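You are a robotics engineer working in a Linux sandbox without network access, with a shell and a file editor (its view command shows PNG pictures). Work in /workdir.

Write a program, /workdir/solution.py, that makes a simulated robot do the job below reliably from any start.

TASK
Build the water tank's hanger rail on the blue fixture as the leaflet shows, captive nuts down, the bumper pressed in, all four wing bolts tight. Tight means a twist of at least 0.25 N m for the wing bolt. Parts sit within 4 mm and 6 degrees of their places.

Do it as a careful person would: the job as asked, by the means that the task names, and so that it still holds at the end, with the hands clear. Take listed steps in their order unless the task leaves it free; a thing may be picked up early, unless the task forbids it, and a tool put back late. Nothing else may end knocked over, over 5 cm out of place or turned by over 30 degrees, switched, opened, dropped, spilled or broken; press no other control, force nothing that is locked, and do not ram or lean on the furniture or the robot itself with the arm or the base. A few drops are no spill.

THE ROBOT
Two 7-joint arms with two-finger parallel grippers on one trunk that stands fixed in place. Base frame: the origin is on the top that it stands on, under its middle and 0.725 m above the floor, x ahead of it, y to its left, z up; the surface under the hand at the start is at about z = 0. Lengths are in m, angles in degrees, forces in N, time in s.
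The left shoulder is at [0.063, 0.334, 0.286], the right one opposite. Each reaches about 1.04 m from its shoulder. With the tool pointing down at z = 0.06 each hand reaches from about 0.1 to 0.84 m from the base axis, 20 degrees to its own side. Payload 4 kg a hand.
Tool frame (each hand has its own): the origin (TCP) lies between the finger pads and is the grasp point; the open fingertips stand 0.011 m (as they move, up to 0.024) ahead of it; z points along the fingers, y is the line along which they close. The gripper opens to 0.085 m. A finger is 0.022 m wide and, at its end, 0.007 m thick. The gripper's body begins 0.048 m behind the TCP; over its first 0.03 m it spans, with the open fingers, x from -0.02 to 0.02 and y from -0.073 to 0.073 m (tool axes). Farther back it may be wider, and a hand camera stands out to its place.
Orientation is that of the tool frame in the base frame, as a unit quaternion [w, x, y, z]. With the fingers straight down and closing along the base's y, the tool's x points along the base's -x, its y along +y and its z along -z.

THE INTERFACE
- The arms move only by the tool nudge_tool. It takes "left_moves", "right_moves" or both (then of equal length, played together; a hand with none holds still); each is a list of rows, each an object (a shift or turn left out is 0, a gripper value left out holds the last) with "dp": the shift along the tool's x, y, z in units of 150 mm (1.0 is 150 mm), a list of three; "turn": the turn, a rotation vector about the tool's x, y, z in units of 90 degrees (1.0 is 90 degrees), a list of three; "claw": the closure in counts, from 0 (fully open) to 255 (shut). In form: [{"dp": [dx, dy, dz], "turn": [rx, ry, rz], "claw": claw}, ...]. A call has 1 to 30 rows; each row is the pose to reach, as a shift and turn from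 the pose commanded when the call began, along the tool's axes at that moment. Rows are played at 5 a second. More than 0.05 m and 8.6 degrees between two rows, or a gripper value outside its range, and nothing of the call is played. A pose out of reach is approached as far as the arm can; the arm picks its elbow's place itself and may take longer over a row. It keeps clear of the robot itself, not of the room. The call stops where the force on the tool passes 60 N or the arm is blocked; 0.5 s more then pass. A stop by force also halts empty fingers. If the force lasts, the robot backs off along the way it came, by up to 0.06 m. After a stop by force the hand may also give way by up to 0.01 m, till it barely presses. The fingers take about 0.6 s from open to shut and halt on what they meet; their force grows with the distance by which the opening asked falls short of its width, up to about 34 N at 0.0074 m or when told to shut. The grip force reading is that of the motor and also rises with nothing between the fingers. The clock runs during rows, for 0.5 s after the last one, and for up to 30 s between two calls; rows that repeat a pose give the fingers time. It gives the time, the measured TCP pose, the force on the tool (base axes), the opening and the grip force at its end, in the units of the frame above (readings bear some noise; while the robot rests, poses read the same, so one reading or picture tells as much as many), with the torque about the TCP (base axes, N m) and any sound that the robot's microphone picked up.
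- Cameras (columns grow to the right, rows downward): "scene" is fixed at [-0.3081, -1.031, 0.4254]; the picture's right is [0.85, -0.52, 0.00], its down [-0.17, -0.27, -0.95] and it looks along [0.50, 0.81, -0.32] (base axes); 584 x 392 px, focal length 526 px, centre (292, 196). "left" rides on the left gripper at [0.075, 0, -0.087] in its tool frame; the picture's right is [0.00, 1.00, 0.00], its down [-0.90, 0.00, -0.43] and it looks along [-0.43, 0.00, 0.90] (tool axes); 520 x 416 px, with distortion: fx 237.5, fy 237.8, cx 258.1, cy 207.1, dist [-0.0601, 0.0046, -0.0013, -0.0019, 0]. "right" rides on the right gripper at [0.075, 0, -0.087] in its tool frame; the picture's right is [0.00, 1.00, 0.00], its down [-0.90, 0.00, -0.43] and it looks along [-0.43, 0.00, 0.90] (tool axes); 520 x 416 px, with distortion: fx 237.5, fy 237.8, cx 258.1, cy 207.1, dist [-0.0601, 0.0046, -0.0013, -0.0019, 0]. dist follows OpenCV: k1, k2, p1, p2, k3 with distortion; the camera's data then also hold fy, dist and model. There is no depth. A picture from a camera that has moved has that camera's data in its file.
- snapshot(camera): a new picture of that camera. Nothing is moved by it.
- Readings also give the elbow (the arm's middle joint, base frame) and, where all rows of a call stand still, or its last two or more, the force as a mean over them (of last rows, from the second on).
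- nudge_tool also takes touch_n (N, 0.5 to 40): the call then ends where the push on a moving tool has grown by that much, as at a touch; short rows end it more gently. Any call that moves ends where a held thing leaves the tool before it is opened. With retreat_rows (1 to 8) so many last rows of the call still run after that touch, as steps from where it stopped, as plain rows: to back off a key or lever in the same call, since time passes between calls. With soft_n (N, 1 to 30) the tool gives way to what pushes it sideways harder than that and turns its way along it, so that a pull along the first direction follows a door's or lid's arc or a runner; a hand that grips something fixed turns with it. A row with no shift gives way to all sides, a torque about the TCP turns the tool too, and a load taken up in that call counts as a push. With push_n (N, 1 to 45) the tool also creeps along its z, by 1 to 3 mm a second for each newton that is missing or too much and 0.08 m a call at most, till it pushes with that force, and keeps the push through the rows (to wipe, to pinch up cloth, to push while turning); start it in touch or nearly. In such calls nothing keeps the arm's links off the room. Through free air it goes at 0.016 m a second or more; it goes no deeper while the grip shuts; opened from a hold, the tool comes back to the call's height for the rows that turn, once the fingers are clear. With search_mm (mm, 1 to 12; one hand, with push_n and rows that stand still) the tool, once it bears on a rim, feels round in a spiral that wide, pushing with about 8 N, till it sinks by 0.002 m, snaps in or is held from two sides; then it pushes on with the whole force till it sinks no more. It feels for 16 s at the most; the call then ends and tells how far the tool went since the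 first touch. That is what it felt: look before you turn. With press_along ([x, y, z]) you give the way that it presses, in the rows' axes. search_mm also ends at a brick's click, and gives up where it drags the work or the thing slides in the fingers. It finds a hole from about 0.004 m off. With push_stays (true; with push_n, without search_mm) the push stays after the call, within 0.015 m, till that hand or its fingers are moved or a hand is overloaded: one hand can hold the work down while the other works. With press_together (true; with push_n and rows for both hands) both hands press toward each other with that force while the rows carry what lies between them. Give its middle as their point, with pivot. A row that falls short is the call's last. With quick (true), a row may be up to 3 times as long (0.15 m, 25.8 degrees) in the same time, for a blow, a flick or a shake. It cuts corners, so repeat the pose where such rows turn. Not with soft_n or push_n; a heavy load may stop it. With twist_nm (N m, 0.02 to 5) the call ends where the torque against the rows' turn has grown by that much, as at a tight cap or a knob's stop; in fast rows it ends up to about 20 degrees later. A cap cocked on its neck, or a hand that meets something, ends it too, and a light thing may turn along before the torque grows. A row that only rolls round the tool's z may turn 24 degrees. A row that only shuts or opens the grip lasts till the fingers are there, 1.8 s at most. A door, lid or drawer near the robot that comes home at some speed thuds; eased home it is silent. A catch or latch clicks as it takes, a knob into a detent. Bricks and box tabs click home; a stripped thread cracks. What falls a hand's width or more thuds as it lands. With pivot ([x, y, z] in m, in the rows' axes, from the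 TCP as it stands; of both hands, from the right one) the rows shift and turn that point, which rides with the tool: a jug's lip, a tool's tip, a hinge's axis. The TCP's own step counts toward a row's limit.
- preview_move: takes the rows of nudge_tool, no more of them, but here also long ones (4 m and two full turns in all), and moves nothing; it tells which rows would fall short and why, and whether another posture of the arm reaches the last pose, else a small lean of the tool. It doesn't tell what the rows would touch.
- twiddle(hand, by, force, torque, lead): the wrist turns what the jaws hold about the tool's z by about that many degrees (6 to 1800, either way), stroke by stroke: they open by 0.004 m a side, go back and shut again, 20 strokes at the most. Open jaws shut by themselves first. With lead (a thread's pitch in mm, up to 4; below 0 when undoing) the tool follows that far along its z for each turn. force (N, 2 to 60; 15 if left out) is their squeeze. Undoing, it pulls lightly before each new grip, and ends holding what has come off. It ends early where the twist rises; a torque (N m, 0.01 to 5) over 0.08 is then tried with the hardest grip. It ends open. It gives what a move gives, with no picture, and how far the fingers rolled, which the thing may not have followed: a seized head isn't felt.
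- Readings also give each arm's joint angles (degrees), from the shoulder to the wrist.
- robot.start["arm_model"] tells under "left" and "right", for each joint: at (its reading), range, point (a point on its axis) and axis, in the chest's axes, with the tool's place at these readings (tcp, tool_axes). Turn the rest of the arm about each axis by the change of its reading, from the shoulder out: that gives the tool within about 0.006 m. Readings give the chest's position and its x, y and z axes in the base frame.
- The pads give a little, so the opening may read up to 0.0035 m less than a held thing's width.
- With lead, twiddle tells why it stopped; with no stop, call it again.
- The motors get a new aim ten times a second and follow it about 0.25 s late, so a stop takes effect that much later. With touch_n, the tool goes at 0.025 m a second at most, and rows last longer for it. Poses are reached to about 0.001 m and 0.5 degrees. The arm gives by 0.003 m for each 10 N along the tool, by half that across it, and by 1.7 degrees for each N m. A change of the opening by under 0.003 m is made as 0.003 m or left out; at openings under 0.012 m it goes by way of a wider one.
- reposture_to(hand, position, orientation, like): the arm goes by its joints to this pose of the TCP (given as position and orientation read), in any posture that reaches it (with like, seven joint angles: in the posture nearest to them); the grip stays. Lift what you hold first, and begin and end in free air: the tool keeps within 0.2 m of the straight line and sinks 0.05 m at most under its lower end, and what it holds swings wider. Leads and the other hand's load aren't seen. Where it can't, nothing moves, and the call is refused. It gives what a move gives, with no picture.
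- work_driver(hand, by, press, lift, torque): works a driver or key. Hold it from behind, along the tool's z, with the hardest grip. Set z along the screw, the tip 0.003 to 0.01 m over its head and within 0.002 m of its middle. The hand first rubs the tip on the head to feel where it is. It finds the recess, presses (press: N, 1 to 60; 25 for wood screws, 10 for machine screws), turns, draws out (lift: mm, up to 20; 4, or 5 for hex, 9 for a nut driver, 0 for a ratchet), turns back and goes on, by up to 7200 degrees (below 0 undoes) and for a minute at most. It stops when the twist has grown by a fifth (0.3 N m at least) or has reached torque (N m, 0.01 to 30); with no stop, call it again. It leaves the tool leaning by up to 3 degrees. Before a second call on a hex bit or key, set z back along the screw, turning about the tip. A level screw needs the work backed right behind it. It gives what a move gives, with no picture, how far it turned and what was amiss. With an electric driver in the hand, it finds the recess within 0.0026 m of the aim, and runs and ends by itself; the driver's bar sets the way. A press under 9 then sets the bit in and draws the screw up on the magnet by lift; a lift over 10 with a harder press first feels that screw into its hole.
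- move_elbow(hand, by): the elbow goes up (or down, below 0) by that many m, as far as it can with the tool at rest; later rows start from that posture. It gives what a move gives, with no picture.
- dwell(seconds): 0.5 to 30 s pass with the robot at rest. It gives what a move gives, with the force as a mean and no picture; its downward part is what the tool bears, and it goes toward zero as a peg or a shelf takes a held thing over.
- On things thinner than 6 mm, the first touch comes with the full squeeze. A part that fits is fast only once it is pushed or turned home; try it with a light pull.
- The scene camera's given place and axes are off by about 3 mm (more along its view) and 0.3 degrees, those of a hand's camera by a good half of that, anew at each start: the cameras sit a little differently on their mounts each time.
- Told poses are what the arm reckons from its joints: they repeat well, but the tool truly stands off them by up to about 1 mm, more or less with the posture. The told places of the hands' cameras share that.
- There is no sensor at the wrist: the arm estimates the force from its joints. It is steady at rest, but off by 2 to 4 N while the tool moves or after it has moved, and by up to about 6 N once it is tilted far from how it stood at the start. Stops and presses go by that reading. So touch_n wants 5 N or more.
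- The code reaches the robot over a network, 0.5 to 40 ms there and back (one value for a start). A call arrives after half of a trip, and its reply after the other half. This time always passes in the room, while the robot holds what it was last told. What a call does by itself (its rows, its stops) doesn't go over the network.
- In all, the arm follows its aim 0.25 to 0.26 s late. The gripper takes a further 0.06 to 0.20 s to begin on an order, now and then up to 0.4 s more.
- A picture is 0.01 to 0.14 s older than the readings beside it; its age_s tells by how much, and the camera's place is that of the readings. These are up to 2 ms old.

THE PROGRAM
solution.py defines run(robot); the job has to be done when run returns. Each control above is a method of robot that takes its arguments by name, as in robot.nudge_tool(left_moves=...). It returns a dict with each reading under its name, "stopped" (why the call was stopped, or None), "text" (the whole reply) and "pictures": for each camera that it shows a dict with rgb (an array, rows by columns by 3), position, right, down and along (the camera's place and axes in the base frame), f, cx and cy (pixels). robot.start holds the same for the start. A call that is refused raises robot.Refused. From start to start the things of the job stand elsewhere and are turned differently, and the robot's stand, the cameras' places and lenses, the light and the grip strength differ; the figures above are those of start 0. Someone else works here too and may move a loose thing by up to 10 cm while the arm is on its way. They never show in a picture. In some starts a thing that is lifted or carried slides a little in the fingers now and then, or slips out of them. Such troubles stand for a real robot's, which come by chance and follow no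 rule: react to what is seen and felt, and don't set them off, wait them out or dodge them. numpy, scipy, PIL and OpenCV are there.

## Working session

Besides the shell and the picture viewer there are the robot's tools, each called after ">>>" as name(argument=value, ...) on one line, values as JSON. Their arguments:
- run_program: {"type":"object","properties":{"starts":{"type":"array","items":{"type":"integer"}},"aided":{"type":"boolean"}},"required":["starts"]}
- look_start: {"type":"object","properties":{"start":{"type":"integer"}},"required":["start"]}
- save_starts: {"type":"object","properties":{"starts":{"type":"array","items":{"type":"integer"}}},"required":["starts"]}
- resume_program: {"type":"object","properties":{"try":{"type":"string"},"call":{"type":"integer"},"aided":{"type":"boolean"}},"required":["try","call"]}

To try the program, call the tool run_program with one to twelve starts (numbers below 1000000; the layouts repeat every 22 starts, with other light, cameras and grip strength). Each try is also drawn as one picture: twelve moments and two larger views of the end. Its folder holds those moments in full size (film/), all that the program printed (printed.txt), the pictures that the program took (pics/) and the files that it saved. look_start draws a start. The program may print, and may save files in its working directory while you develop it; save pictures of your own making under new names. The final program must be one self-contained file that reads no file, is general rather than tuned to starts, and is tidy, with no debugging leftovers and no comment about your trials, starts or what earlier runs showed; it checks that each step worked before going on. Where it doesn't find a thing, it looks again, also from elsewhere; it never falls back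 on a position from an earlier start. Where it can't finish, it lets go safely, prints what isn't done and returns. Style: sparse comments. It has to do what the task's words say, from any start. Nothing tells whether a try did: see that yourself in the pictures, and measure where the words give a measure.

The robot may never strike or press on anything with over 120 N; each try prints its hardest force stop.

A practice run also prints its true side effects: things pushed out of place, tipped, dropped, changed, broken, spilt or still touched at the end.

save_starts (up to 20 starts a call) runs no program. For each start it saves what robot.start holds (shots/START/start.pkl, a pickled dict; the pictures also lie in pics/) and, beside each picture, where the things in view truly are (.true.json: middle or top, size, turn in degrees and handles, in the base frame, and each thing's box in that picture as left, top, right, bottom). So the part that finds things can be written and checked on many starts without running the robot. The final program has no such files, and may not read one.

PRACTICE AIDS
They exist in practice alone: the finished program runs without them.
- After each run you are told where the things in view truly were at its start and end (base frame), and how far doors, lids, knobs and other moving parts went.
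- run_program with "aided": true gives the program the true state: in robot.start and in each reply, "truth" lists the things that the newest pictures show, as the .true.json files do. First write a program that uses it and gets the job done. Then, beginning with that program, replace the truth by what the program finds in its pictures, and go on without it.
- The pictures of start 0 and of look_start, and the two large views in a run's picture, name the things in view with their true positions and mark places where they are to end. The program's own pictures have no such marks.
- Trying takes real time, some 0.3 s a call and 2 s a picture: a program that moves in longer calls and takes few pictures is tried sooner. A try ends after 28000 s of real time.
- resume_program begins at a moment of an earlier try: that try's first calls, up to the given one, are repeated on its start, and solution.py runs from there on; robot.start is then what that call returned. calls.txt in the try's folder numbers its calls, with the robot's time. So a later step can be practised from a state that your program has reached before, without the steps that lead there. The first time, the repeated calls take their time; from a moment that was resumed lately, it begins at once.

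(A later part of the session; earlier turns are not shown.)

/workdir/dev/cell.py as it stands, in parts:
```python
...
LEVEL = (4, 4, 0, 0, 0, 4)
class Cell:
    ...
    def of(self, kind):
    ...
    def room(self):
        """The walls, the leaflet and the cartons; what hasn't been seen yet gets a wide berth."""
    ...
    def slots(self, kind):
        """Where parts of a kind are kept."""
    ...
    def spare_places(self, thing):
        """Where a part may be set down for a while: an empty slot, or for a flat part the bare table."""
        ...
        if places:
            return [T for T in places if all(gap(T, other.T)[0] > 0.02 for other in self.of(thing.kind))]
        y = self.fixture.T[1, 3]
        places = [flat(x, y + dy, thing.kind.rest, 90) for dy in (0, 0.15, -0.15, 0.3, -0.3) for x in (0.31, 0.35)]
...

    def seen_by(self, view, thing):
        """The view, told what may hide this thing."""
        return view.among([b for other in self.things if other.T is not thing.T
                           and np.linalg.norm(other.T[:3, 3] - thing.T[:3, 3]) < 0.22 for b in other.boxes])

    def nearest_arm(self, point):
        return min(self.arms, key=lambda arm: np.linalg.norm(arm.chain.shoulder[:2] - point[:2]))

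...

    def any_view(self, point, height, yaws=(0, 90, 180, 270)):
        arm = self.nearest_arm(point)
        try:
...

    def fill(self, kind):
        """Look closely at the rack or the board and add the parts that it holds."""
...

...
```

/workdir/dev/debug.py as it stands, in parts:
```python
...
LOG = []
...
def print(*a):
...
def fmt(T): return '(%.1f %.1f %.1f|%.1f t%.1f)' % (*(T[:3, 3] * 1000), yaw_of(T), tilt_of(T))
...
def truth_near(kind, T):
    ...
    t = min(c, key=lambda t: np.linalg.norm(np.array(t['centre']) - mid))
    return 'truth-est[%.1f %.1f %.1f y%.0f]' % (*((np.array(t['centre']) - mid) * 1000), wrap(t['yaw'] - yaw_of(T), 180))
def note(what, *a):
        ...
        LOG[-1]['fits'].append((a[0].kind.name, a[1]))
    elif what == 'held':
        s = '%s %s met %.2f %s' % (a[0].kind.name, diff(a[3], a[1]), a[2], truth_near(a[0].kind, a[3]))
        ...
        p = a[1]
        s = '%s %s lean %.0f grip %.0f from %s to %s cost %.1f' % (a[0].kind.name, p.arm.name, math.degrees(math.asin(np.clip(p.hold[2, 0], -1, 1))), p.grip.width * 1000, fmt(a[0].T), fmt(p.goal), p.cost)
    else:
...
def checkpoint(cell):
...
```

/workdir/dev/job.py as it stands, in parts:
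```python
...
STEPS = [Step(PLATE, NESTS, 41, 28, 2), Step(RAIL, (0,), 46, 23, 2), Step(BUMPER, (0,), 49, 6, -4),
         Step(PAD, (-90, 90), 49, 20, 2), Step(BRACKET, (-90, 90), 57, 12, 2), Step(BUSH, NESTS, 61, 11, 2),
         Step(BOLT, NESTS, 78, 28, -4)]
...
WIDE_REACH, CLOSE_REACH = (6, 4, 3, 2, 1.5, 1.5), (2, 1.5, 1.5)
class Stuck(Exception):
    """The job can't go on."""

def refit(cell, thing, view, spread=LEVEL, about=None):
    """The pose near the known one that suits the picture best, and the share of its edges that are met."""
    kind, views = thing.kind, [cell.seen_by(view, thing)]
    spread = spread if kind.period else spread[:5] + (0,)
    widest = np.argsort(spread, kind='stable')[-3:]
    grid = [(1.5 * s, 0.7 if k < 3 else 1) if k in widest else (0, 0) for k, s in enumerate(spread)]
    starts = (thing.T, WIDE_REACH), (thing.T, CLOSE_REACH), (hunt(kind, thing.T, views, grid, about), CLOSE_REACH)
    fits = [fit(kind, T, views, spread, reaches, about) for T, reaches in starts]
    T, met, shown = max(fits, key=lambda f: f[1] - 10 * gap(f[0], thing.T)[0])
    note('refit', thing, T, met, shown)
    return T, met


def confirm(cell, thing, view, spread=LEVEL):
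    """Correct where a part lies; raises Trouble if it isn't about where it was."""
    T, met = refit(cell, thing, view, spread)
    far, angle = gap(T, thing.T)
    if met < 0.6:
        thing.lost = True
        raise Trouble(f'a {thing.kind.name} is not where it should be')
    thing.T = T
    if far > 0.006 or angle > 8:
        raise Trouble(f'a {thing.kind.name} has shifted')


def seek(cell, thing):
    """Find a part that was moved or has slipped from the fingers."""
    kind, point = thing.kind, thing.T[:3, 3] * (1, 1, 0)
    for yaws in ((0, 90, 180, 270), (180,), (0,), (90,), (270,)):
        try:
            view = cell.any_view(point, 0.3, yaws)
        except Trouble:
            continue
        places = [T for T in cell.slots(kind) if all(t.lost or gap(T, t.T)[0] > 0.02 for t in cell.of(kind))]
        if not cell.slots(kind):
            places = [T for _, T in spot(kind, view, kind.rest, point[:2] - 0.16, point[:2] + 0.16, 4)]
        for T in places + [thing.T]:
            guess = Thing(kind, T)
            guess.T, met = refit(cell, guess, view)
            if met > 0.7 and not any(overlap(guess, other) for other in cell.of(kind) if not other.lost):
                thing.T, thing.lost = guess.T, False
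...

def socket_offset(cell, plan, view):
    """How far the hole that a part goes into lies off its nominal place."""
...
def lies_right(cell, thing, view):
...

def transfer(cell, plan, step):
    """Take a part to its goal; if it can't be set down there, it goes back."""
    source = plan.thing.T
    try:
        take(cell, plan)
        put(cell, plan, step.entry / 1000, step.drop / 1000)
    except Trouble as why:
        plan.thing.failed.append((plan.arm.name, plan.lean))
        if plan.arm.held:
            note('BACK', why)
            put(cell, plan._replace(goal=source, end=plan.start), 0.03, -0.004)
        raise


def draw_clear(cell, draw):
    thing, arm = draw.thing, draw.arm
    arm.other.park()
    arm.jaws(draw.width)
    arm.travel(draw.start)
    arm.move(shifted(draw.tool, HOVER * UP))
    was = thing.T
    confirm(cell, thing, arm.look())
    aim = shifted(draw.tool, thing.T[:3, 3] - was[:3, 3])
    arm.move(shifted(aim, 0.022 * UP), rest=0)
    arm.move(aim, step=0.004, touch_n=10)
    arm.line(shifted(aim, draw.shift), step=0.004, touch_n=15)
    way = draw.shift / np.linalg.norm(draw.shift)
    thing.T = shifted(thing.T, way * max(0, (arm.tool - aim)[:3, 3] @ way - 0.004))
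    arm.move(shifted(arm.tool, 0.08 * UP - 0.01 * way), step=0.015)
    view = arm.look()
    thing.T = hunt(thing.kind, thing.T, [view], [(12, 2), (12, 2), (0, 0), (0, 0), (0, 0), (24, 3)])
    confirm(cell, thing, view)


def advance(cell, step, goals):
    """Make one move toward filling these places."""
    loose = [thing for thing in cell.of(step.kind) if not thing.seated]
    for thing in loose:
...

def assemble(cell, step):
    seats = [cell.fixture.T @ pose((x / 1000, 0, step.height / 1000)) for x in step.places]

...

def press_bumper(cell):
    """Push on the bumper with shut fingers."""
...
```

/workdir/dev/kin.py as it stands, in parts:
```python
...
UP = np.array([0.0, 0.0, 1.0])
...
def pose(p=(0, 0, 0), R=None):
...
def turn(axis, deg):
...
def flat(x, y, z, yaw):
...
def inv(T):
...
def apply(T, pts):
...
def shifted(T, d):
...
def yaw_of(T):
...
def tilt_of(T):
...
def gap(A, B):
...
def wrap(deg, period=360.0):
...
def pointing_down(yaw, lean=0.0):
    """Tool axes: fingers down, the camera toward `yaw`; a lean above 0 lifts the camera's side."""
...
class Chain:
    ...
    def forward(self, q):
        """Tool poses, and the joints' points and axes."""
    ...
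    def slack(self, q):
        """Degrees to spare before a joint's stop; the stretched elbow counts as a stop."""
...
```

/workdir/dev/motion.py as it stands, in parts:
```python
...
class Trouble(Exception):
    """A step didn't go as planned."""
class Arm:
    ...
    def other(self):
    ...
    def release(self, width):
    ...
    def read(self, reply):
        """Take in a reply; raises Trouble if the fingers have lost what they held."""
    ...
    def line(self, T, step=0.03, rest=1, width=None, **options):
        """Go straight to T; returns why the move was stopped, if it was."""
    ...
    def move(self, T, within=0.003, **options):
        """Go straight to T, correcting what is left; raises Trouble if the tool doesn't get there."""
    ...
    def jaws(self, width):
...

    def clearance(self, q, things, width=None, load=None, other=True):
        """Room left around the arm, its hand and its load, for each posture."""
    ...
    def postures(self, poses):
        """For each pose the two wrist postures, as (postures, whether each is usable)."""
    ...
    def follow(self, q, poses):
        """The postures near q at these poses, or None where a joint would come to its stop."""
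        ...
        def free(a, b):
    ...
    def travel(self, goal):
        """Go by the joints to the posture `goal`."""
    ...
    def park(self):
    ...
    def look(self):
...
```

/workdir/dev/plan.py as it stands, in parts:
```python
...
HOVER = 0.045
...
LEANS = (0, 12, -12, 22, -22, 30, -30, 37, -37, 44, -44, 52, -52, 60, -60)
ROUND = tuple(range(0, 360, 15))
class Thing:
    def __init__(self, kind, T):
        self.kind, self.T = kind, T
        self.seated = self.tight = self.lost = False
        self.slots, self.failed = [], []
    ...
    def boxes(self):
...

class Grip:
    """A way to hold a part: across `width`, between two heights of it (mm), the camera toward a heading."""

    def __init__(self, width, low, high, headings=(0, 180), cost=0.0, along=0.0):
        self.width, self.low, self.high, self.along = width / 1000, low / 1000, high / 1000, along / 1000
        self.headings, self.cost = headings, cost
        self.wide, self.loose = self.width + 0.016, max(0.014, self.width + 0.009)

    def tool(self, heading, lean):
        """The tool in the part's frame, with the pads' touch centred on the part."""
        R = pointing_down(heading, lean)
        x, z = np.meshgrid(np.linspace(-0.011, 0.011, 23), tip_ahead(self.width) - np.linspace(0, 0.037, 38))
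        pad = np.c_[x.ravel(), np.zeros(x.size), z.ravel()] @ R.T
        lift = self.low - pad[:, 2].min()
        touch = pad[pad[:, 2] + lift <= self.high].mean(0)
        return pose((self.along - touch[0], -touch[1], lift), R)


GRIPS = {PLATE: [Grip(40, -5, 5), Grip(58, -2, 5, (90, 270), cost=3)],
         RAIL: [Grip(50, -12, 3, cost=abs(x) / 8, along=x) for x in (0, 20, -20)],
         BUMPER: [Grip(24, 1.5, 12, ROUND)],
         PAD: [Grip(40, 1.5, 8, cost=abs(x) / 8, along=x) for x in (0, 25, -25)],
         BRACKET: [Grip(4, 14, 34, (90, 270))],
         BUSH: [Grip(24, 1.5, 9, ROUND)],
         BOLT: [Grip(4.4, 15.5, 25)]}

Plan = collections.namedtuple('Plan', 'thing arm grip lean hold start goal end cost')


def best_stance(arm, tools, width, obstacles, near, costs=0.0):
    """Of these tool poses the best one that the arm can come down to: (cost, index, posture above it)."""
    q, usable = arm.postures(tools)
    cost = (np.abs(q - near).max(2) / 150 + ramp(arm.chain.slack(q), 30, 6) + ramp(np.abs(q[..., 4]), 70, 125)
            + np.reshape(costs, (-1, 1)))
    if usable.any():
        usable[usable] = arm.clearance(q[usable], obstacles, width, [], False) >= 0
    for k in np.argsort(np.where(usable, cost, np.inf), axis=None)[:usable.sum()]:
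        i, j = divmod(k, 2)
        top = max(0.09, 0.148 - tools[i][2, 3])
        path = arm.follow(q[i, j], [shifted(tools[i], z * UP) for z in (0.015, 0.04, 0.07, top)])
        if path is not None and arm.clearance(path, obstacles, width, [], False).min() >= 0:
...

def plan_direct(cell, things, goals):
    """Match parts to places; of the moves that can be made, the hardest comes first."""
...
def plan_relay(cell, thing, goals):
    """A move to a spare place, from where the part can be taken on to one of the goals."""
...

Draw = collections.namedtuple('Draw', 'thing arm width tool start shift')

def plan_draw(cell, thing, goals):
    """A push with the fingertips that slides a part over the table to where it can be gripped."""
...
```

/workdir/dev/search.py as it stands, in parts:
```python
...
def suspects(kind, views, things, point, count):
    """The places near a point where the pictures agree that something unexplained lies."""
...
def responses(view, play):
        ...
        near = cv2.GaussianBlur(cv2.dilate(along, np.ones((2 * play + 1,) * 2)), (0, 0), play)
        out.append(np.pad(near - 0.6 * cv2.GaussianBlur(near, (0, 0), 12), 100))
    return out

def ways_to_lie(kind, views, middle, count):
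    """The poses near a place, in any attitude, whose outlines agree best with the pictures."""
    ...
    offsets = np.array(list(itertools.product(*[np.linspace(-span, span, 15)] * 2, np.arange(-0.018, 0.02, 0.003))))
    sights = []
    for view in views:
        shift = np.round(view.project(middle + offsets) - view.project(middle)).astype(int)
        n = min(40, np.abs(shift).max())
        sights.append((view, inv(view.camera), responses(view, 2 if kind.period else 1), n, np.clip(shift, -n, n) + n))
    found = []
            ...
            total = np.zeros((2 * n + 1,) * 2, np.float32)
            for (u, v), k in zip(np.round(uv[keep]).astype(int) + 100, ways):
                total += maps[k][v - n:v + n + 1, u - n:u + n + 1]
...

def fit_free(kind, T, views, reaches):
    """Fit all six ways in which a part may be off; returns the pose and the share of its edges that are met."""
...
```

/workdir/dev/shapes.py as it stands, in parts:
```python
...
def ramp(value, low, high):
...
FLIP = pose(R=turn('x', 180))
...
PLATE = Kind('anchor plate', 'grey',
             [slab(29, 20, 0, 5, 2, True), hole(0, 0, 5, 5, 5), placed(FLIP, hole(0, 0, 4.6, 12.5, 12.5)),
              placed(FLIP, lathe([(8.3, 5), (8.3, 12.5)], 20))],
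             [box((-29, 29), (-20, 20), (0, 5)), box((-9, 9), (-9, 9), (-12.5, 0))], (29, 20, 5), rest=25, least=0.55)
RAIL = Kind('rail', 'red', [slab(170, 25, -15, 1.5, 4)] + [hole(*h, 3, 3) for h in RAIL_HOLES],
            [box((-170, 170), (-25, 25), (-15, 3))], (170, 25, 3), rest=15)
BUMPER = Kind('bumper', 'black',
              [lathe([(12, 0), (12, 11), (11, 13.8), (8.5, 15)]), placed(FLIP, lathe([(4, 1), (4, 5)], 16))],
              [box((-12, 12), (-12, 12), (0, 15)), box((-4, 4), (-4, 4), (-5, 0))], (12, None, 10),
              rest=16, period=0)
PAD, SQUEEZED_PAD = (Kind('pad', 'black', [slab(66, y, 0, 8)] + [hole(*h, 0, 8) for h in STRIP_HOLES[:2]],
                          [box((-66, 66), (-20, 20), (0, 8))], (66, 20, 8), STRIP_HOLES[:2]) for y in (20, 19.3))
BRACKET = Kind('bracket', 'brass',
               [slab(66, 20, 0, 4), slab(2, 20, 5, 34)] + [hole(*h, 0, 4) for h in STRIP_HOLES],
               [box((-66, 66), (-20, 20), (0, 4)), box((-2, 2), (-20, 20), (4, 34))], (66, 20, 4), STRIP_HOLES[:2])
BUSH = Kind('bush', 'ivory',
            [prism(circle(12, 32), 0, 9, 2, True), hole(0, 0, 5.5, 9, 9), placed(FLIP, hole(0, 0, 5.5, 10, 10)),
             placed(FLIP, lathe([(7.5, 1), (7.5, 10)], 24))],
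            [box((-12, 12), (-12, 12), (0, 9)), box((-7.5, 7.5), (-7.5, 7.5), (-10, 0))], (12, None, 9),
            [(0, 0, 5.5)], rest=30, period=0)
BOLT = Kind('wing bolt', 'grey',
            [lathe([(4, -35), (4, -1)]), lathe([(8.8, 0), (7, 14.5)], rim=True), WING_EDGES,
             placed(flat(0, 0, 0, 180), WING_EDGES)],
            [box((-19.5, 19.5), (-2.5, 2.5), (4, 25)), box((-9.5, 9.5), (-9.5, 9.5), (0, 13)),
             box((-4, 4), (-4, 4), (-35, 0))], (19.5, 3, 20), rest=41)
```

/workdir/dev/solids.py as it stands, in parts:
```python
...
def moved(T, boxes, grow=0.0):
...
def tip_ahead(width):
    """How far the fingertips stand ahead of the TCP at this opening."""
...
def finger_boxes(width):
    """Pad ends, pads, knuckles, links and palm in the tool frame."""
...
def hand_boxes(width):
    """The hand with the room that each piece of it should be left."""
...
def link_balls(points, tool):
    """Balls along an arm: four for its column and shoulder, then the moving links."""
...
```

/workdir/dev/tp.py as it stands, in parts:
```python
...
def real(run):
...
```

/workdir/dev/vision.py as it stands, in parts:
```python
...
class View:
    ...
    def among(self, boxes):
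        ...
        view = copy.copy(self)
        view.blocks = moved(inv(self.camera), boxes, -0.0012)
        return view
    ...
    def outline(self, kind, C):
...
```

View /tmp/a.png

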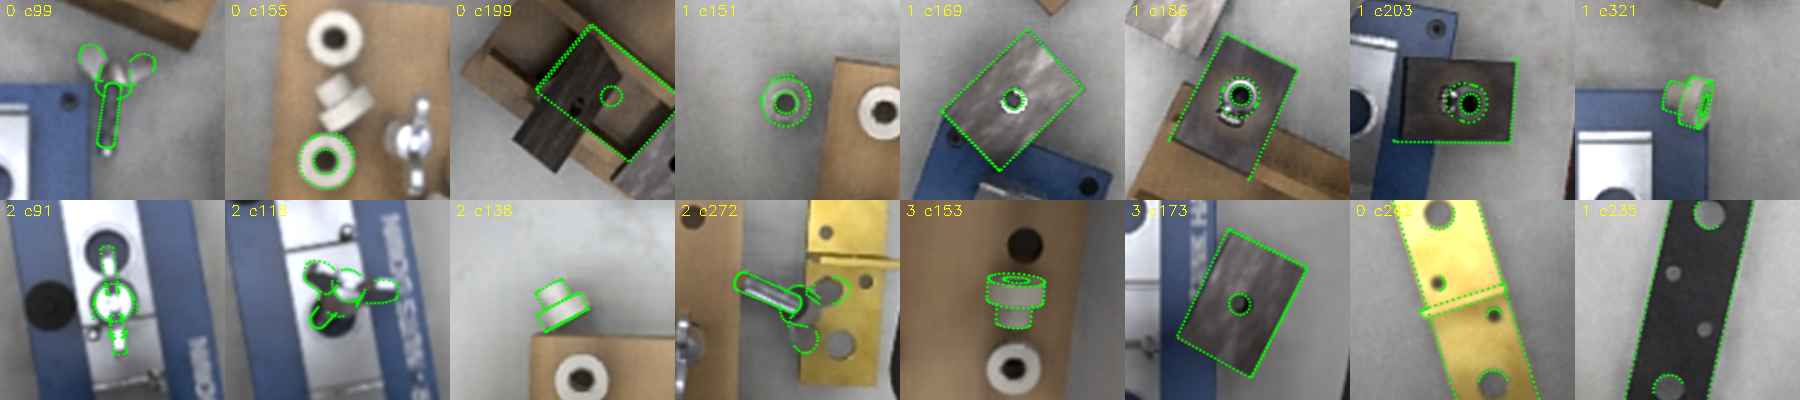

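```bash
cd /workdir; python3 - <<'E'
def rd(f): return open(f'dev/{f}.py').read()
def wr(f,s): open(f'dev/{f}.py','w').write(s)
def sub(f,a,b):
    s=rd(f); assert a in s,(f,a); wr(f,s.replace(a,b,1))
def span(f,a,b,new):
    s=rd(f); i=s.index(a); j=s.index(b,i) if b else len(s); wr(f,s[:i]+new+s[j:])

span('search','def fit_free',None,'''def fit_free(kind, T, views, reaches=(6, 4, 3, 2, 1.5, 1.5)):
    """Fit all six ways in which a part may be off; returns the pose and how well it is borne out."""
    sway = min(12, math.degrees(0.005 / kind.half.max()))
    T, met, shown = fit(kind, T, views, (4, 4, 4, 12, sway, sway * bool(kind.period)), reaches, T @ pose(kind.middle))
    whole = sum(len(view.among([]).outline(kind, inv(view.camera) @ T)[0]) for view in views)
    return T, met * min(1, 1.4 * shown / (whole + 20))


def locate(kind, views, things, middle):
    """The pose near a place that the pictures bear out best, other than that of a known part, and how well."""
    views = [view.among([b for t in things for b in t.boxes if gap(t.T, pose(middle))[0] < 0.25]) for view in views]
    known = [apply(t.T, kind.middle) for t in things if t.kind is kind]
    fits = [fit_free(kind, T, views) for T in ways_to_lie(kind, views, middle, known, 30)]
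    fits = [(T, met) for T, met in fits if all(np.linalg.norm(apply(T, kind.middle) - p) > 0.012 for p in known)]
    T, met = max(fits, key=lambda f: f[1], default=(pose(middle), 0))
    if abs(T[2, 2]) > 0.985:
        level = flat(*apply(T, kind.middle), yaw_of(T)) @ (np.eye(4) if T[2, 2] > 0 else FLIP) @ pose(-kind.middle)
        level, level_met, _ = fit(kind, level, views, (2, 2, 2, 0, 0, 3 * bool(kind.period)))
        if level_met > met - 0.06:
            return level, met
    return T, met
''')
sub('search','def ways_to_lie(kind, views, middle, count):','def ways_to_lie(kind, views, middle, taken, count):')
sub('search',"    sights = []\n","""    for other in taken:
        offsets = offsets[np.linalg.norm(middle + offsets - other, axis=1) > 0.014]
    if not len(offsets):
        return []
    sights = []
""")
sub('search',"        sights.append((view, inv","        sights.append((view.among([]), inv")
sub('search',"            for (u, v), k in zip(np.round(uv[keep]).astype(int) + 100, ways):","            for (u, v), k in zip(np.round(uv[keep]).astype(int) + 50, ways):")
sub('search',"(0, 0), 12), 100))","(0, 0), 12), 50))")
sub('vision',"view.blocks = moved(inv(self.camera), boxes, -0.0012)","view.blocks = moved(inv(self.camera), boxes, -0.0012)")

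span('plan','class Grip:','Plan = ','''class Grip:
    """A way to hold a part: across `width`, between two heights of it (mm), the camera toward a heading.

    The heights count in `frame`; fingers that come from the side pass the middle by `deep`.
    """

    def __init__(self, width, low, high, headings=(0, 180), cost=0.0, along=0.0, frame=np.eye(4), deep=0.0):
        self.width, self.low, self.high, self.along = width / 1000, low / 1000, high / 1000, along / 1000
        self.headings, self.cost, self.frame, self.deep = headings, cost, frame, deep / 1000
        self.wide, self.loose = self.width + 0.016, max(0.014, self.width + 0.009)

    def tool(self, heading, lean):
        """The tool in the part's frame, with the pads' touch centred on the part."""
        R = pointing_down(heading, lean)
        x, z = np.meshgrid(np.linspace(-0.011, 0.011, 23), tip_ahead(self.width) - np.linspace(0, 0.037, 38))
        pad = np.c_[x.ravel(), np.zeros(x.size), z.ravel()] @ R.T
        lift = self.low - pad[:, 2].min()
        touch = pad[pad[:, 2] + lift <= self.high].mean(0)
        if abs(lean) > 60:
            ahead = R[:, 2] * (1, 1, 0) / np.linalg.norm(R[:2, 2])
            touch += ahead * (((pad - touch) @ ahead).max() - self.deep)
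        return self.frame @ pose((self.along - touch[0], -touch[1], lift), R)


GRIPS = {PLATE: [Grip(40, -5, 5), Grip(58, -2, 5, (90, 270), cost=3), Grip(40, 0, 5, cost=4)],
         RAIL: [Grip(50, -12, 3, cost=abs(x) / 8, along=x) for x in (0, 20, -20)],
         BUMPER: [Grip(24, 1.5, 12, ROUND)],
         PAD: [Grip(40, 1.5, 8, cost=abs(x) / 8, along=x) for x in (0, 25, -25)],
         BRACKET: [Grip(4, 14, 34, (90, 270))],
         BUSH: [Grip(24, 1.5, 9, ROUND)],
         BOLT: [Grip(4.4, 15.5, 25)]}


def end_grips(width, thickness, low, reach):
    """Grips near the ends of a long part that lies upside down or on an edge."""
    edges = [pose((0, 0, (thickness + 2 * low) / 2000), turn('x', side)) for side in (90, -90)]
    return [grip for x in (reach, -reach) for grip in
            [Grip(width, 1.5 - low - thickness, -low, along=x, frame=FLIP)]
            + [Grip(thickness, 0, width / 2, along=x, frame=edge) for edge in edges]]


# Grips for a part that lies the wrong way up; they leave room for the other hand.
UNDER_GRIPS = {PLATE: [Grip(40, -3.5, 0, frame=FLIP, deep=20), Grip(58, -3.5, 0, (90, 270), frame=FLIP, deep=12),
                       Grip(14, 5, 12.5, ROUND, cost=2, frame=FLIP, deep=7)],
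               RAIL: end_grips(50, 18, -15, 55), PAD: end_grips(40, 8, 0, 45), BRACKET: end_grips(40, 4, 0, 45),
               BUMPER: [Grip(8, 0.8, 5, ROUND, frame=FLIP, deep=7)],
               BUSH: [Grip(15, 1.5, 10, ROUND, frame=FLIP, deep=7)],
               BOLT: [Grip(8, 2.5, 35, ROUND, frame=FLIP, deep=4)]}

''')
span('plan','def best_stance','def plan_direct','''def way_up(tool):
    """The steepest way along which open fingers come off a part."""
    way = UP - tool[2, 1] * tool[:3, 1]
    return way / np.linalg.norm(way)


def best_stance(arm, tools, width, obstacles, near, costs=0.0):
    """Of these tool poses the best one that the arm can come down to: (cost, index, posture above it)."""
    steep = np.array([T[2, 2] < -0.45 and abs(T[2, 1]) < 0.65 for T in tools])
    if not steep.any():
        return None
    q, usable = arm.postures(tools)
    usable &= steep[:, None]
    cost = (np.abs(q - near).max(2) / 150 + ramp(arm.chain.slack(q), 30, 6) + ramp(np.abs(q[..., 4]), 70, 125)
            + np.reshape(costs + np.array([6 * T[2, 1] ** 2 for T in tools]), (-1, 1)))
    if usable.any():
        usable[usable] = arm.clearance(q[usable], obstacles, width, [], False) >= 0
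    for k in np.argsort(np.where(usable, cost, np.inf), axis=None)[:usable.sum()]:
        i, j = divmod(k, 2)
        top = max(0.09, 0.148 - tools[i][2, 3])
        steps = [z * way_up(tools[i]) for z in (0.01, 0.022)] + [z * UP for z in (HOVER, 0.07, top)]
        path = arm.follow(q[i, j], [shifted(tools[i], step) for step in steps])
        if path is not None and arm.clearance(path, obstacles, width, [], False).min() >= 0:
            return cost[i, j], i, path[-1]
    return None


def plan_pick(thing, source, arm, grip, lean, obstacles):
    holds = [grip.tool(heading, lean) for heading in grip.headings]
    pick = best_stance(arm, [source @ G for G in holds], grip.wide, obstacles, arm.joints)
    if not pick:
        return None
    cost = pick[0] + grip.cost + 4 * thing.failed.count((arm.name, lean))
    return Plan(thing, arm, grip, lean, holds[pick[1]], pick[2], None, None, cost)


def plan_put(pick, goal, obstacles):
    kind = pick.thing.kind
    ways = [goal @ flat(0, 0, 0, yaw) for yaw in ((0, 180) if kind.period and kind is not BOLT else ROUND)]
    put = best_stance(pick.arm, [T @ pick.hold for T in ways], pick.grip.loose, obstacles, pick.start)
    return put and pick._replace(goal=ways[put[1]], end=put[2], cost=pick.cost + put[0] + (pick.lean / 20) ** 2)


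def plan_moves(cell, thing, goals, source=None, arms=None, helper=()):
    """For each goal the easiest way to take a thing from `source` and set it down there, or None."""
    source = thing.T if source is None else source
    obstacles = cell.obstacles(thing)
    best = [None] * len(goals)
    for lean, grip, arm in itertools.product(LEANS, GRIPS[thing.kind], arms or cell.arms):
        wanted = [k for k, plan in enumerate(best) if not plan or plan.cost > grip.cost + (lean / 20) ** 2 + 0.3]
        if not wanted or thing.kind is PAD and abs(lean) > 40:
            continue
        pick = plan_pick(thing, source, arm, grip, lean, obstacles + list(helper))
        for k in wanted if pick else ():
            plan = plan_put(pick, goals[k], obstacles)
            if plan and (not best[k] or plan.cost < best[k].cost):
                best[k] = plan
    return best


''')
sub('plan',"Draw = collections",'''def plan_hand_over(cell, thing, goals):
    """One hand takes an overturned part and holds it upright for the other: (the first pick, the move on)."""
    obstacles = cell.obstacles(thing)
    picks = [plan_pick(thing, thing.T, arm, grip, lean, obstacles) for arm in cell.arms
             for grip in UNDER_GRIPS[thing.kind] for lean in LEANS + (75, -75, 90, -90) * bool(grip.deep)]
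    picks = sorted(filter(None, picks), key=lambda p: p.cost + 4 * (1 + (thing.T @ p.hold)[2, 2]))
    places = [flat(x, y, z, yaw) for x in (0.27, 0.37) for y in (0, 0.15, -0.15) for z in (0.24, 0.33)
              for yaw in range(0, 360, 30)]
    for pick in picks[:12]:
        arm = pick.arm
        q, usable = arm.postures([T @ pick.hold for T in places])
        load = moved(inv(pick.hold), thing.kind.boxes)
        if usable.any():
            usable[usable] = arm.clearance(q[usable], cell.room() + [cell.slab], pick.grip.wide, load, False) > 0.015
        cost = ramp(arm.chain.slack(q), 40, 6) + np.abs(q[..., 4]) / 120 + np.array([[2 * T[2, 3]] for T in places])
        for k in np.argsort(np.where(usable, cost, np.inf), axis=None)[:min(4, usable.sum())]:
            i, j = divmod(k, 2)
            for ends in (goals, cell.spare_places(thing)):
                plans = plan_moves(cell, thing, ends, places[i], [arm.other], arm.boxes(q[i, j], pick.grip.width))
                if any(plans):
                    return pick._replace(goal=places[i], end=q[i, j]), min(filter(None, plans), key=lambda p: p.cost)
    return None


Draw = collections''')
sub('motion',"    def clearance(self",'''    def boxes(self, q, width):
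        """The hand and the links in a posture."""
        tool, points, _ = self.chain.forward(q)
        centres, radii = link_balls(points, tool)
        return moved(tool[0], hand_boxes(width)) + [(pose(c, tool[0, :3, :3]), np.full(3, r))
                                                    for c, r in zip(centres[0, 5:], radii[5:])]

    def clearance(self''')
span('cell',"    def seen_by","    def nearest_arm",'''    def seen_by(self, view, thing):
        """The view, told what may hide this thing."""
        hand = view.arm.other
        return view.among([b for other in self.things if other.T is not thing.T and gap(other.T, thing.T)[0] < 0.22
                           for b in other.boxes] + moved(hand.tool, finger_boxes(hand.width), 0.001))

''')
span('cell',"    def any_view","    def fill",'''    def any_view(self, point, far, yaws=(0, 90, 180, 270), leans=(25, 10, 40)):
        arm = self.nearest_arm(point)
        try:
            return arm.view(point, far, yaws, leans)
        except Trouble:
            return arm.other.view(point, far, yaws, leans)

    def views_round(self, point, far):
        """Slanted pictures of a point from up to three sides."""
        arm, views = self.nearest_arm(point), []
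        arm.other.park()
        arm.jaws(0.085)
        for yaw in (180, 60, 300, 120, 240, 0):
            with contextlib.suppress(Trouble):
                if len(views) < 3:
                    views.append(arm.view(point, far, (yaw,), (-5, 5, 15)))
        return views

''')

span('job','def refit','def socket_offset','''def refit(cell, thing, view, spread=LEVEL, about=None):
    """The pose near the known one that suits the picture best, and the share of its edges that are met."""
    kind, views = thing.kind, [cell.seen_by(view, thing)]
    spread = spread if kind.period or tilt_of(thing.T) > 10 else spread[:5] + (0,)
    widest = np.argsort(spread, kind='stable')[-3:]
    grid = [(1.5 * s, 0.7 if k < 3 else 1) if k in widest else (0, 0) for k, s in enumerate(spread)]
    starts = (thing.T, WIDE_REACH), (thing.T, CLOSE_REACH), (hunt(kind, thing.T, views, grid, about), CLOSE_REACH)
    fits = [fit(kind, T, views, spread, reaches, about) for T, reaches in starts]
    T, met, shown = max(fits, key=lambda f: f[1] - 10 * gap(f[0], thing.T)[0])
    note('refit', thing, T, met, shown)
    return T, met


def confirm(cell, thing, view):
    """Correct where a part lies; raises Trouble if it isn't about where it was."""
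    upright = tilt_of(thing.T) < 0.5
    spread = (3, 3, 1, 2, 2, 8) if view.arm.other.held else LEVEL if upright else (2, 2, 0.5, 1, 1, 2)
    T, met = refit(cell, thing, view, spread, pose(apply(thing.T, thing.kind.middle)))
    far, angle = gap(T, thing.T)
    if met < (0.6 if upright and not view.arm.other.held else 0.45):
        thing.lost = True
        raise Trouble(f'a {thing.kind.name} is not where it should be')
    thing.T = T
    if (far > 0.006 or angle > 8) and not view.arm.other.held:
        raise Trouble(f'a {thing.kind.name} has shifted')


def seek(cell, thing):
    """Find a part that was moved or has slipped from the fingers, however it lies."""
    kind, last = thing.kind, thing.T[:3, 3] * (1, 1, 0)
    known = [other for other in cell.things if not other.lost]
    y = cell.fixture.T[1, 3]
    stations = [np.array([x, y + dy, 0]) for x in (0.1, 0.33) for dy in (-0.45, -0.22, 0, 0.22, 0.45)]
    for point in [last] + sorted(stations, key=lambda station: np.linalg.norm(station - last)):
        views = cell.views_round(point, 0.3)
        found = [locate(kind, views, known, middle) for middle in suspects(kind, views, known, point, 10)]
        for T, met in sorted(found, key=lambda f: -f[1])[:2]:
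            note('suspect', kind, T, met, len(views))
            close = cell.views_round(apply(T, kind.middle), 0.17 + 0.7 * kind.half.max()) if met > 0.5 else []
            if len(close) > 1:
                T, met = locate(kind, close, known, apply(T, kind.middle))
                note('found', kind, T, met, len(close))
                if met > 0.62:
                    thing.T, thing.lost = T, False
                    return
    raise Stuck(f'a {kind.name} was not found again')


def take(cell, plan):
    """Grip a part, on the table or in the other hand, and lift it a little."""
    thing, arm, grip = plan.thing, plan.arm, plan.grip
    giver = arm.other if arm.other.held else None
    if not giver:
        arm.other.park()
    arm.jaws(grip.wide)
    arm.travel(plan.start)
    arm.move(shifted(thing.T @ plan.hold, HOVER * UP))
    confirm(cell, thing, arm.look())
    aim = thing.T @ plan.hold
    arm.move(shifted(aim, 0.022 * way_up(aim)), rest=0)
    try:
        arm.move(aim, 0.0012, step=0.004, touch_n=10)
        if not -0.004 < arm.jaws(0) - grip.width < 0.0025 or arm.width < 0.002:
            raise Trouble(f'the fingers missed a {thing.kind.name}')
    except Trouble:
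        thing.lost = not giver
        arm.jaws(grip.wide)
        arm.line(shifted(arm.tool, HOVER * way_up(aim)), step=0.015)
        raise
    carried = inv(plan.hold)
    carried[[0, 2], 3] = (inv(arm.tool) @ thing.T)[[0, 2], 3]
    if giver:
        giver.release(giver.span + 0.012)
    arm.held, arm.carried, arm.span = thing, carried, grip.width
    arm.move(shifted(arm.tool, HOVER * UP), step=0.015)
    if giver:
        giver.line(giver.tool @ pose((0, 0, -0.06)))
        giver.park()


def check_hold(cell, plan, view, doubt):
    """See whether the held part has slid in the fingers, and allow for it."""
    thing, arm = plan.thing, plan.arm
    pads = apply(thing.T, (plan.grip.along, 0, (plan.grip.low + plan.grip.high) / 2))
    about = flat(*pads, math.degrees(math.atan2(view.tool[0, 1], -view.tool[1, 1])))
    shown = Thing(SQUEEZED_PAD, thing.T) if thing.kind is PAD else thing
    _, before = refit(cell, shown, view, (0.7, 0.7, 0.7, 0, 1, 0), about)
    T, met = refit(cell, shown, view, (3, 0.7, 5, 0, 5, 0) if doubt else (0.7, 0.7, 5, 0, 1, 0), about)
    far, angle = gap(T, thing.T)
    plain = met > before + 0.2 and far > 0.0025 and thing.kind is not BOLT
    if met > 0.7 and (plain or doubt and met > before + 0.08):
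        note('SLID', thing.kind.name, far, angle)
        thing.T, arm.carried = T, inv(view.tool) @ T


''')
span('job','def transfer','def draw_clear','''def transfer(cell, plan, step):
    """Take a part to its goal; if it can't be set down there, it goes back or to a spare place."""
    thing, source = plan.thing, plan.thing.T
    try:
        take(cell, plan)
        put(cell, plan, step.entry / 1000, step.drop / 1000)
    except Trouble as why:
        thing.failed.append((plan.arm.name, plan.lean))
        if plan.arm.held:
            note('BACK', why)
            ways = (plan_put(plan, T, cell.obstacles(thing)) for T in cell.spare_places(thing))
            back = min(filter(None, ways), key=lambda p: gap(p.goal, source)[0], default=None)
            put(cell, back or plan._replace(goal=source, end=plan.start), 0.03, -0.004)
        raise


def hand_over(cell, pick, plan, step):
    """Turn a part upright with one hand and take it on with the other."""
    thing, arm, source = pick.thing, pick.arm, pick.thing.T
    try:
        take(cell, pick)
        arm.travel(pick.end)
        arm.move(pick.goal @ inv(arm.carried), 0.001)
        transfer(cell, plan, step)
    except Trouble:
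        thing.failed.append((arm.name, pick.lean))
        if arm.held:
            arm.other.park()
            arm.travel(pick.start)
            arm.move(shifted(source @ pick.hold, HOVER * UP))
            arm.line(source @ pick.hold, step=0.004, touch_n=8)
            arm.release(pick.grip.wide)
            thing.lost = True
        raise


''')
span('job','def advance','def press_bumper','''def open_seats(cell, step):
    seats = [cell.fixture.T @ pose((x / 1000, 0, step.height / 1000)) for x in step.places]
    return [T for T in seats if not any(t.seated and gap(t.T, T)[0] < 0.01 for t in cell.of(step.kind))]


def in_seat(kind, T, seats):
    """Whether a part at T sits in one of these seats."""
    askew = [abs(wrap(yaw_of(T) - yaw_of(S), 180)) if kind.period and kind is not BOLT else 0 for S in seats]
    return any(gap(T, S)[0] < 0.0035 and max(off, tilt_of(T)) < 5 for S, off in zip(seats, askew))


def move_one(cell, step):
    """Make one move toward filling a step's seats."""
    goals = open_seats(cell, step)
    loose = [thing for thing in cell.of(step.kind) if not thing.seated]
    for thing in loose:
        if thing.lost:
            seek(cell, thing)
            thing.seated, thing.strayed = in_seat(step.kind, thing.T, goals), True
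            return
    for things in ([thing for thing in loose if thing.strayed], loose):
        plan = things and plan_direct(cell, things, goals)
        for thing in things:
            plan = plan or plan_relay(cell, thing, goals)
        if plan:
            note('plan', plan.thing, plan)
            transfer(cell, plan, step)
            plan.thing.seated = in_seat(step.kind, plan.goal, goals)
            return
        for thing in things:
            both = tilt_of(thing.T) > 35 and plan_hand_over(cell, thing, goals)
            if both:
                note('plan', thing, both[0]), note('relay', thing, both[1])
                hand_over(cell, *both, step)
                thing.seated = in_seat(step.kind, both[1].goal, goals)
                return
    for thing in loose:
        draw = not cell.slots(step.kind) and plan_draw(cell, thing, goals)
        if draw:
            note('draw', thing.kind.name, thing.T, draw.arm.name, draw.tool, np.round(draw.shift, 3))
            return draw_clear(cell, draw)
    raise Stuck(f'there is no way to handle a {step.kind.name}')


def inspect(cell, things):
    """Look over seated parts again; one that no picture shows in its seat is taken for lost."""
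    for yaws in ((0, 180), (90, 270)):
        if things:
            view = cell.any_view(np.mean([thing.T[:3, 3] for thing in things], 0), 0.24, yaws)
            things = [thing for thing in things if not lies_right(cell, thing, view)]
    for thing in things:
        thing.seated, thing.lost = False, True


def advance(cell):
    """Work on the first step that isn't finished."""
    step = next(step for step in STEPS if open_seats(cell, step))
    move_one(cell, step)
    if len(step.places) > 1 and not open_seats(cell, step):
        inspect(cell, cell.of(step.kind))


def persist(cell, tries, done, action, what):
    """Repeat an action, whatever trouble it meets, till its work is done."""
    for _ in range(tries):
        if done():
            return
        checkpoint(cell)
        try:
            action()
        except Trouble as why:
            note('TROUBLE', why)
            if any(arm.held for arm in cell.arms):
                raise Stuck(str(why))
    if not done():
        raise Stuck(what)


''')
sub('job',"        assemble(cell, step)\n","""        persist(cell, 3 * len(step.places) + 12, lambda: not open_seats(cell, step), lambda: advance(cell),
                f'a {step.kind.name} would not go into its place')
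""")
sub('job',"""    far, angle = gap(T, thing.T)
    return met > 0.6 and far < 0.004 and (tilt_of(T) if thing.kind is BOLT else angle) < 6""","""    return met > 0.6 and in_seat(thing.kind, T, [thing.T])""")
sub('plan',"self.seated = self.tight = self.lost = False","self.seated = self.tight = self.lost = self.strayed = False")
sub('cell',"for other in self.of(thing.kind))]","for other in self.of(thing.kind)\n                                             if other is not thing)]")
sub('debug',"    elif what == 'held':","""    elif what in ('suspect', 'found'):
        s = '%s %s met %.2f views %d %s' % (a[0].name, fmt(a[1]), a[2], a[3], truth_near(a[0], a[1]))
        for l in LOG[-a[3]:]: l['fits'].append((a[0].name, a[1]))
    elif what == 'held':""")
sub('debug',"math.degrees(math.asin(np.clip(p.hold[2, 0], -1, 1)))","p.lean")
sub('debug',"return 'truth-est[%.1f %.1f %.1f y%.0f]' % (*((np.array(t['centre']) - mid) * 1000), wrap(t['yaw'] - yaw_of(T), 180))","return 'truth-est[%.1f %.1f %.1f y%.0f t%d]' % (*((np.array(t['centre']) - mid) * 1000), wrap(t['yaw'] - yaw_of(T), 180), t['tilt'])")
E
cat > /tmp/c.py <<'E'
exec(open('/workdir/dev/tp.py').read().split("if __name__")[0])
def rest(kind,R,xy,z0=0):
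    T=pose((*xy,0),R); T[2,3]=z0-(kind.edges[:,0]@R[2]).min(); return T
CASES=[(BUMPER,180),(BUMPER,90),(BUSH,180),(BUSH,90),(BUSH,65),(BOLT,98),(PLATE,180),(PLATE,47),(PLATE,0),(PAD,180),(BRACKET,90),(RAIL,180),(BUMPER,32)]
def one(a):
    s,(kind,tilt),seed=a; rng=np.random.default_rng(seed)
    c=real('025_start%d'%s); t=c.of(kind)[0]; y=c.fixture.T[1,3]
    st=[s for s in STEPS if s.kind is kind][0]
    for _ in range(300):
        t.T=rest(kind,turn('z',rng.uniform(0,360))@turn('x',tilt),(rng.uniform(0.08,0.4),y+rng.uniform(-0.4,0.4)))
        if c.free(t,t,0.012) and min(np.linalg.norm(t.T[:2,3]-a.chain.shoulder[:2]) for a in c.arms)>0.11: break
    goals=open_seats(c,st); t0=time.time(); o='%d %s %d at %s: '%(s,kind.name,tilt,np.round(t.T[:2,3],2))
    p=plan_direct(c,[t],goals) or plan_relay(c,t,goals)
    if p: o+='direct %s lean %d w%d'%(p.arm.name,p.lean,p.grip.width*1000)
    else:
        b=plan_hand_over(c,t,goals)
        o+='FAIL' if not b else 'over %s lean %d w%d at %s -> lean %d w%d goal z%.0f'%(b[0].arm.name,b[0].lean,b[0].grip.width*1000,np.round(b[0].goal[:3,3],2),b[1].lean,b[1].grip.width*1000,b[1].goal[2,3]*1000)
    return o+' %.0fs'%(time.time()-t0)
from multiprocessing import Pool
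for o in Pool(2).imap(one,[(s,cs,s*100+i) for i,cs in enumerate(CASES) for s in (0,1,2)]): print(o,flush=True)
E
timeout 560 python3 /tmp/c.py
```

```text
(no output)
```

```bash
cd /workdir; sed -i 's/^from multiprocessing.*//; s/^for o in Pool.*//' /tmp/c.py; cp /tmp/c.py dev/th.py; cat > /tmp/d.py <<'E'
exec(open('/workdir/dev/th.py').read())
import cProfile,pstats,signal
def h(*a): raise KeyboardInterrupt
signal.signal(signal.SIGALRM,h); signal.alarm(40)
pr=cProfile.Profile(); pr.enable()
try: print(one((0,CASES[0],0)))
except KeyboardInterrupt:
    import traceback; traceback.print_exc()
pr.disable(); pstats.Stats(pr).sort_stats('cumtime').print_stats(14)
E
python3 /tmp/d.py 2>&1 | tail -45 | cut -c1-150
```

```text
0 bumper 180 at [ 0.34 -0.58]: FAIL 1s
         501477 function calls (501473 primitive calls) in 0.859 seconds

   Ordered by: cumulative time
   List reduced from 273 to 14 due to restriction <14>

   ncalls  tottime  percall  cumtime  percall filename:lineno(function)
        1    0.000    0.000    0.859    0.859 <string>:5(one)
       98    0.005    0.000    0.662    0.007 <string>:1145(plan_pick)
        1    0.004    0.004    0.655    0.655 <string>:1194(plan_hand_over)
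       98    0.003    0.000    0.354    0.004 <string>:1124(best_stance)
     2352    0.050    0.000    0.303    0.000 <string>:1077(tool)
       42    0.001    0.000    0.280    0.007 <string>:914(postures)
       59    0.053    0.001    0.274    0.005 <string>:137(solve)
       37    0.003    0.000    0.212    0.006 <string>:886(clearance)
     1524    0.191    0.000    0.191    0.000 {built-in method numpy._core._multiarray_umath.c_einsum}
        2    0.000    0.000    0.182    0.091 <string>:1161(plan_moves)
      148    0.015    0.000    0.167    0.001 <string>:180(ball_gaps)
      416    0.008    0.000    0.158    0.000 <string>:115(forward)
      502    0.048    0.000    0.095    0.000 <string>:103(frames)
```

```bash
cd /workdir; cat > /tmp/d.py <<'E'
exec(open('/workdir/dev/th.py').read())
def two(a): return one((a[0],CASES[a[1]],a[0]*100+a[1]))
from multiprocessing import Pool
for o in Pool(2).imap(two,[(s,i) for i in range(len(CASES)) for s in (0,1,2)]): print(o,flush=True)
E
timeout 300 python3 /tmp/d.py; python3 - <<'E'
import pickle
s=pickle.load(open('/workdir/shots/0/start.pkl','rb')); print(s['arm_model']['left']['range'])
E
```

```text
0 bumper 180 at [ 0.34 -0.58]: FAIL 1s
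1 bumper 180 at [0.39 0.04]: FAIL 1s
2 bumper 180 at [0.37 0.24]: FAIL 1s
0 bumper 90 at [ 0.12 -0.09]: over left lean 90 w8 at [0.37 0.15 0.33] -> lean 12 w24 goal z49 1s
1 bumper 90 at [0.2  0.44]: over left lean 75 w8 at [0.37 0.15 0.33] -> lean -12 w24 goal z49 1s
2 bumper 90 at [0.25 0.53]: over left lean -75 w8 at [ 0.37 -0.15  0.33] -> lean 0 w24 goal z49 1s
0 bush 180 at [ 0.29 -0.25]: FAIL 1s
1 bush 180 at [0.3  0.19]: FAIL 1s
2 bush 180 at [0.22 0.47]: FAIL 1s
0 bush 90 at [0.13 0.  ]: FAIL 1s
1 bush 90 at [0.29 0.38]: over right lean -75 w15 at [0.37 0.15 0.33] -> lean 0 w24 goal z61 1s
2 bush 90 at [0.08 0.21]: FAIL 0s
0 bush 65 at [0.24 0.2 ]: FAIL 1s
1 bush 65 at [ 0.3  -0.14]: FAIL 1s
2 bush 65 at [ 0.08 -0.02]: FAIL 1s
0 wing bolt 98 at [ 0.1  -0.14]: over left lean 90 w8 at [0.37 0.15 0.33] -> lean -22 w4 goal z78 1s
1 wing bolt 98 at [ 0.09 -0.12]: over left lean 90 w8 at [0.37 0.15 0.33] -> lean 12 w4 goal z78 1s
2 wing bolt 98 at [0.11 0.12]: over right lean -90 w8 at [0.37 0.15 0.33] -> lean 0 w4 goal z78 1s
0 anchor plate 180 at [0.25 0.11]: FAIL 1s
1 anchor plate 180 at [0.1  0.14]: FAIL 1s
2 anchor plate 180 at [0.33 0.58]: FAIL 1s
0 anchor plate 47 at [ 0.11 -0.15]: direct left lean -30 w58 0s
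1 anchor plate 47 at [0.25 0.44]: direct left lean 12 w58 0s
2 anchor plate 47 at [0.37 0.54]: direct left lean -44 w58 1s
0 anchor plate 0 at [0.39 0.01]: direct left lean 0 w40 0s
1 anchor plate 0 at [0.11 0.47]: direct left lean -37 w40 0s
2 anchor plate 0 at [0.28 0.58]: direct left lean 0 w40 0s
0 pad 180 at [0.4 0.2]: FAIL 0s
1 pad 180 at [0.12 0.45]: FAIL 0s
2 pad 180 at [0.35 0.57]: FAIL 0s
0 bracket 90 at [ 0.36 -0.53]: over right lean 12 w4 at [ 0.27 -0.15  0.24] -> lean 0 w4 goal z57 0s
1 bracket 90 at [0.1  0.05]: direct right lean 44 w4 0s
2 bracket 90 at [0.36 0.51]: over left lean 0 w4 at [0.27 0.15 0.24] -> lean 0 w4 goal z57 0s
0 rail 180 at [ 0.33 -0.39]: FAIL 0s
1 rail 180 at [0.4  0.22]: FAIL 0s
2 rail 180 at [0.28 0.6 ]: FAIL 0s
0 bumper 32 at [ 0.38 -0.43]: direct right lean -12 w24 0s
1 bumper 32 at [0.1  0.21]: direct right lean 12 w24 0s
2 bumper 32 at [0.34 0.61]: direct left lean -12 w24 0s
[[-175.0, 175.0], [-126.0, 126.0], [-175.0, 175.0], [2.0, 145.0], [-175.0, 175.0], [-117.0, 117.0], [-175.0, 175.0]]
```

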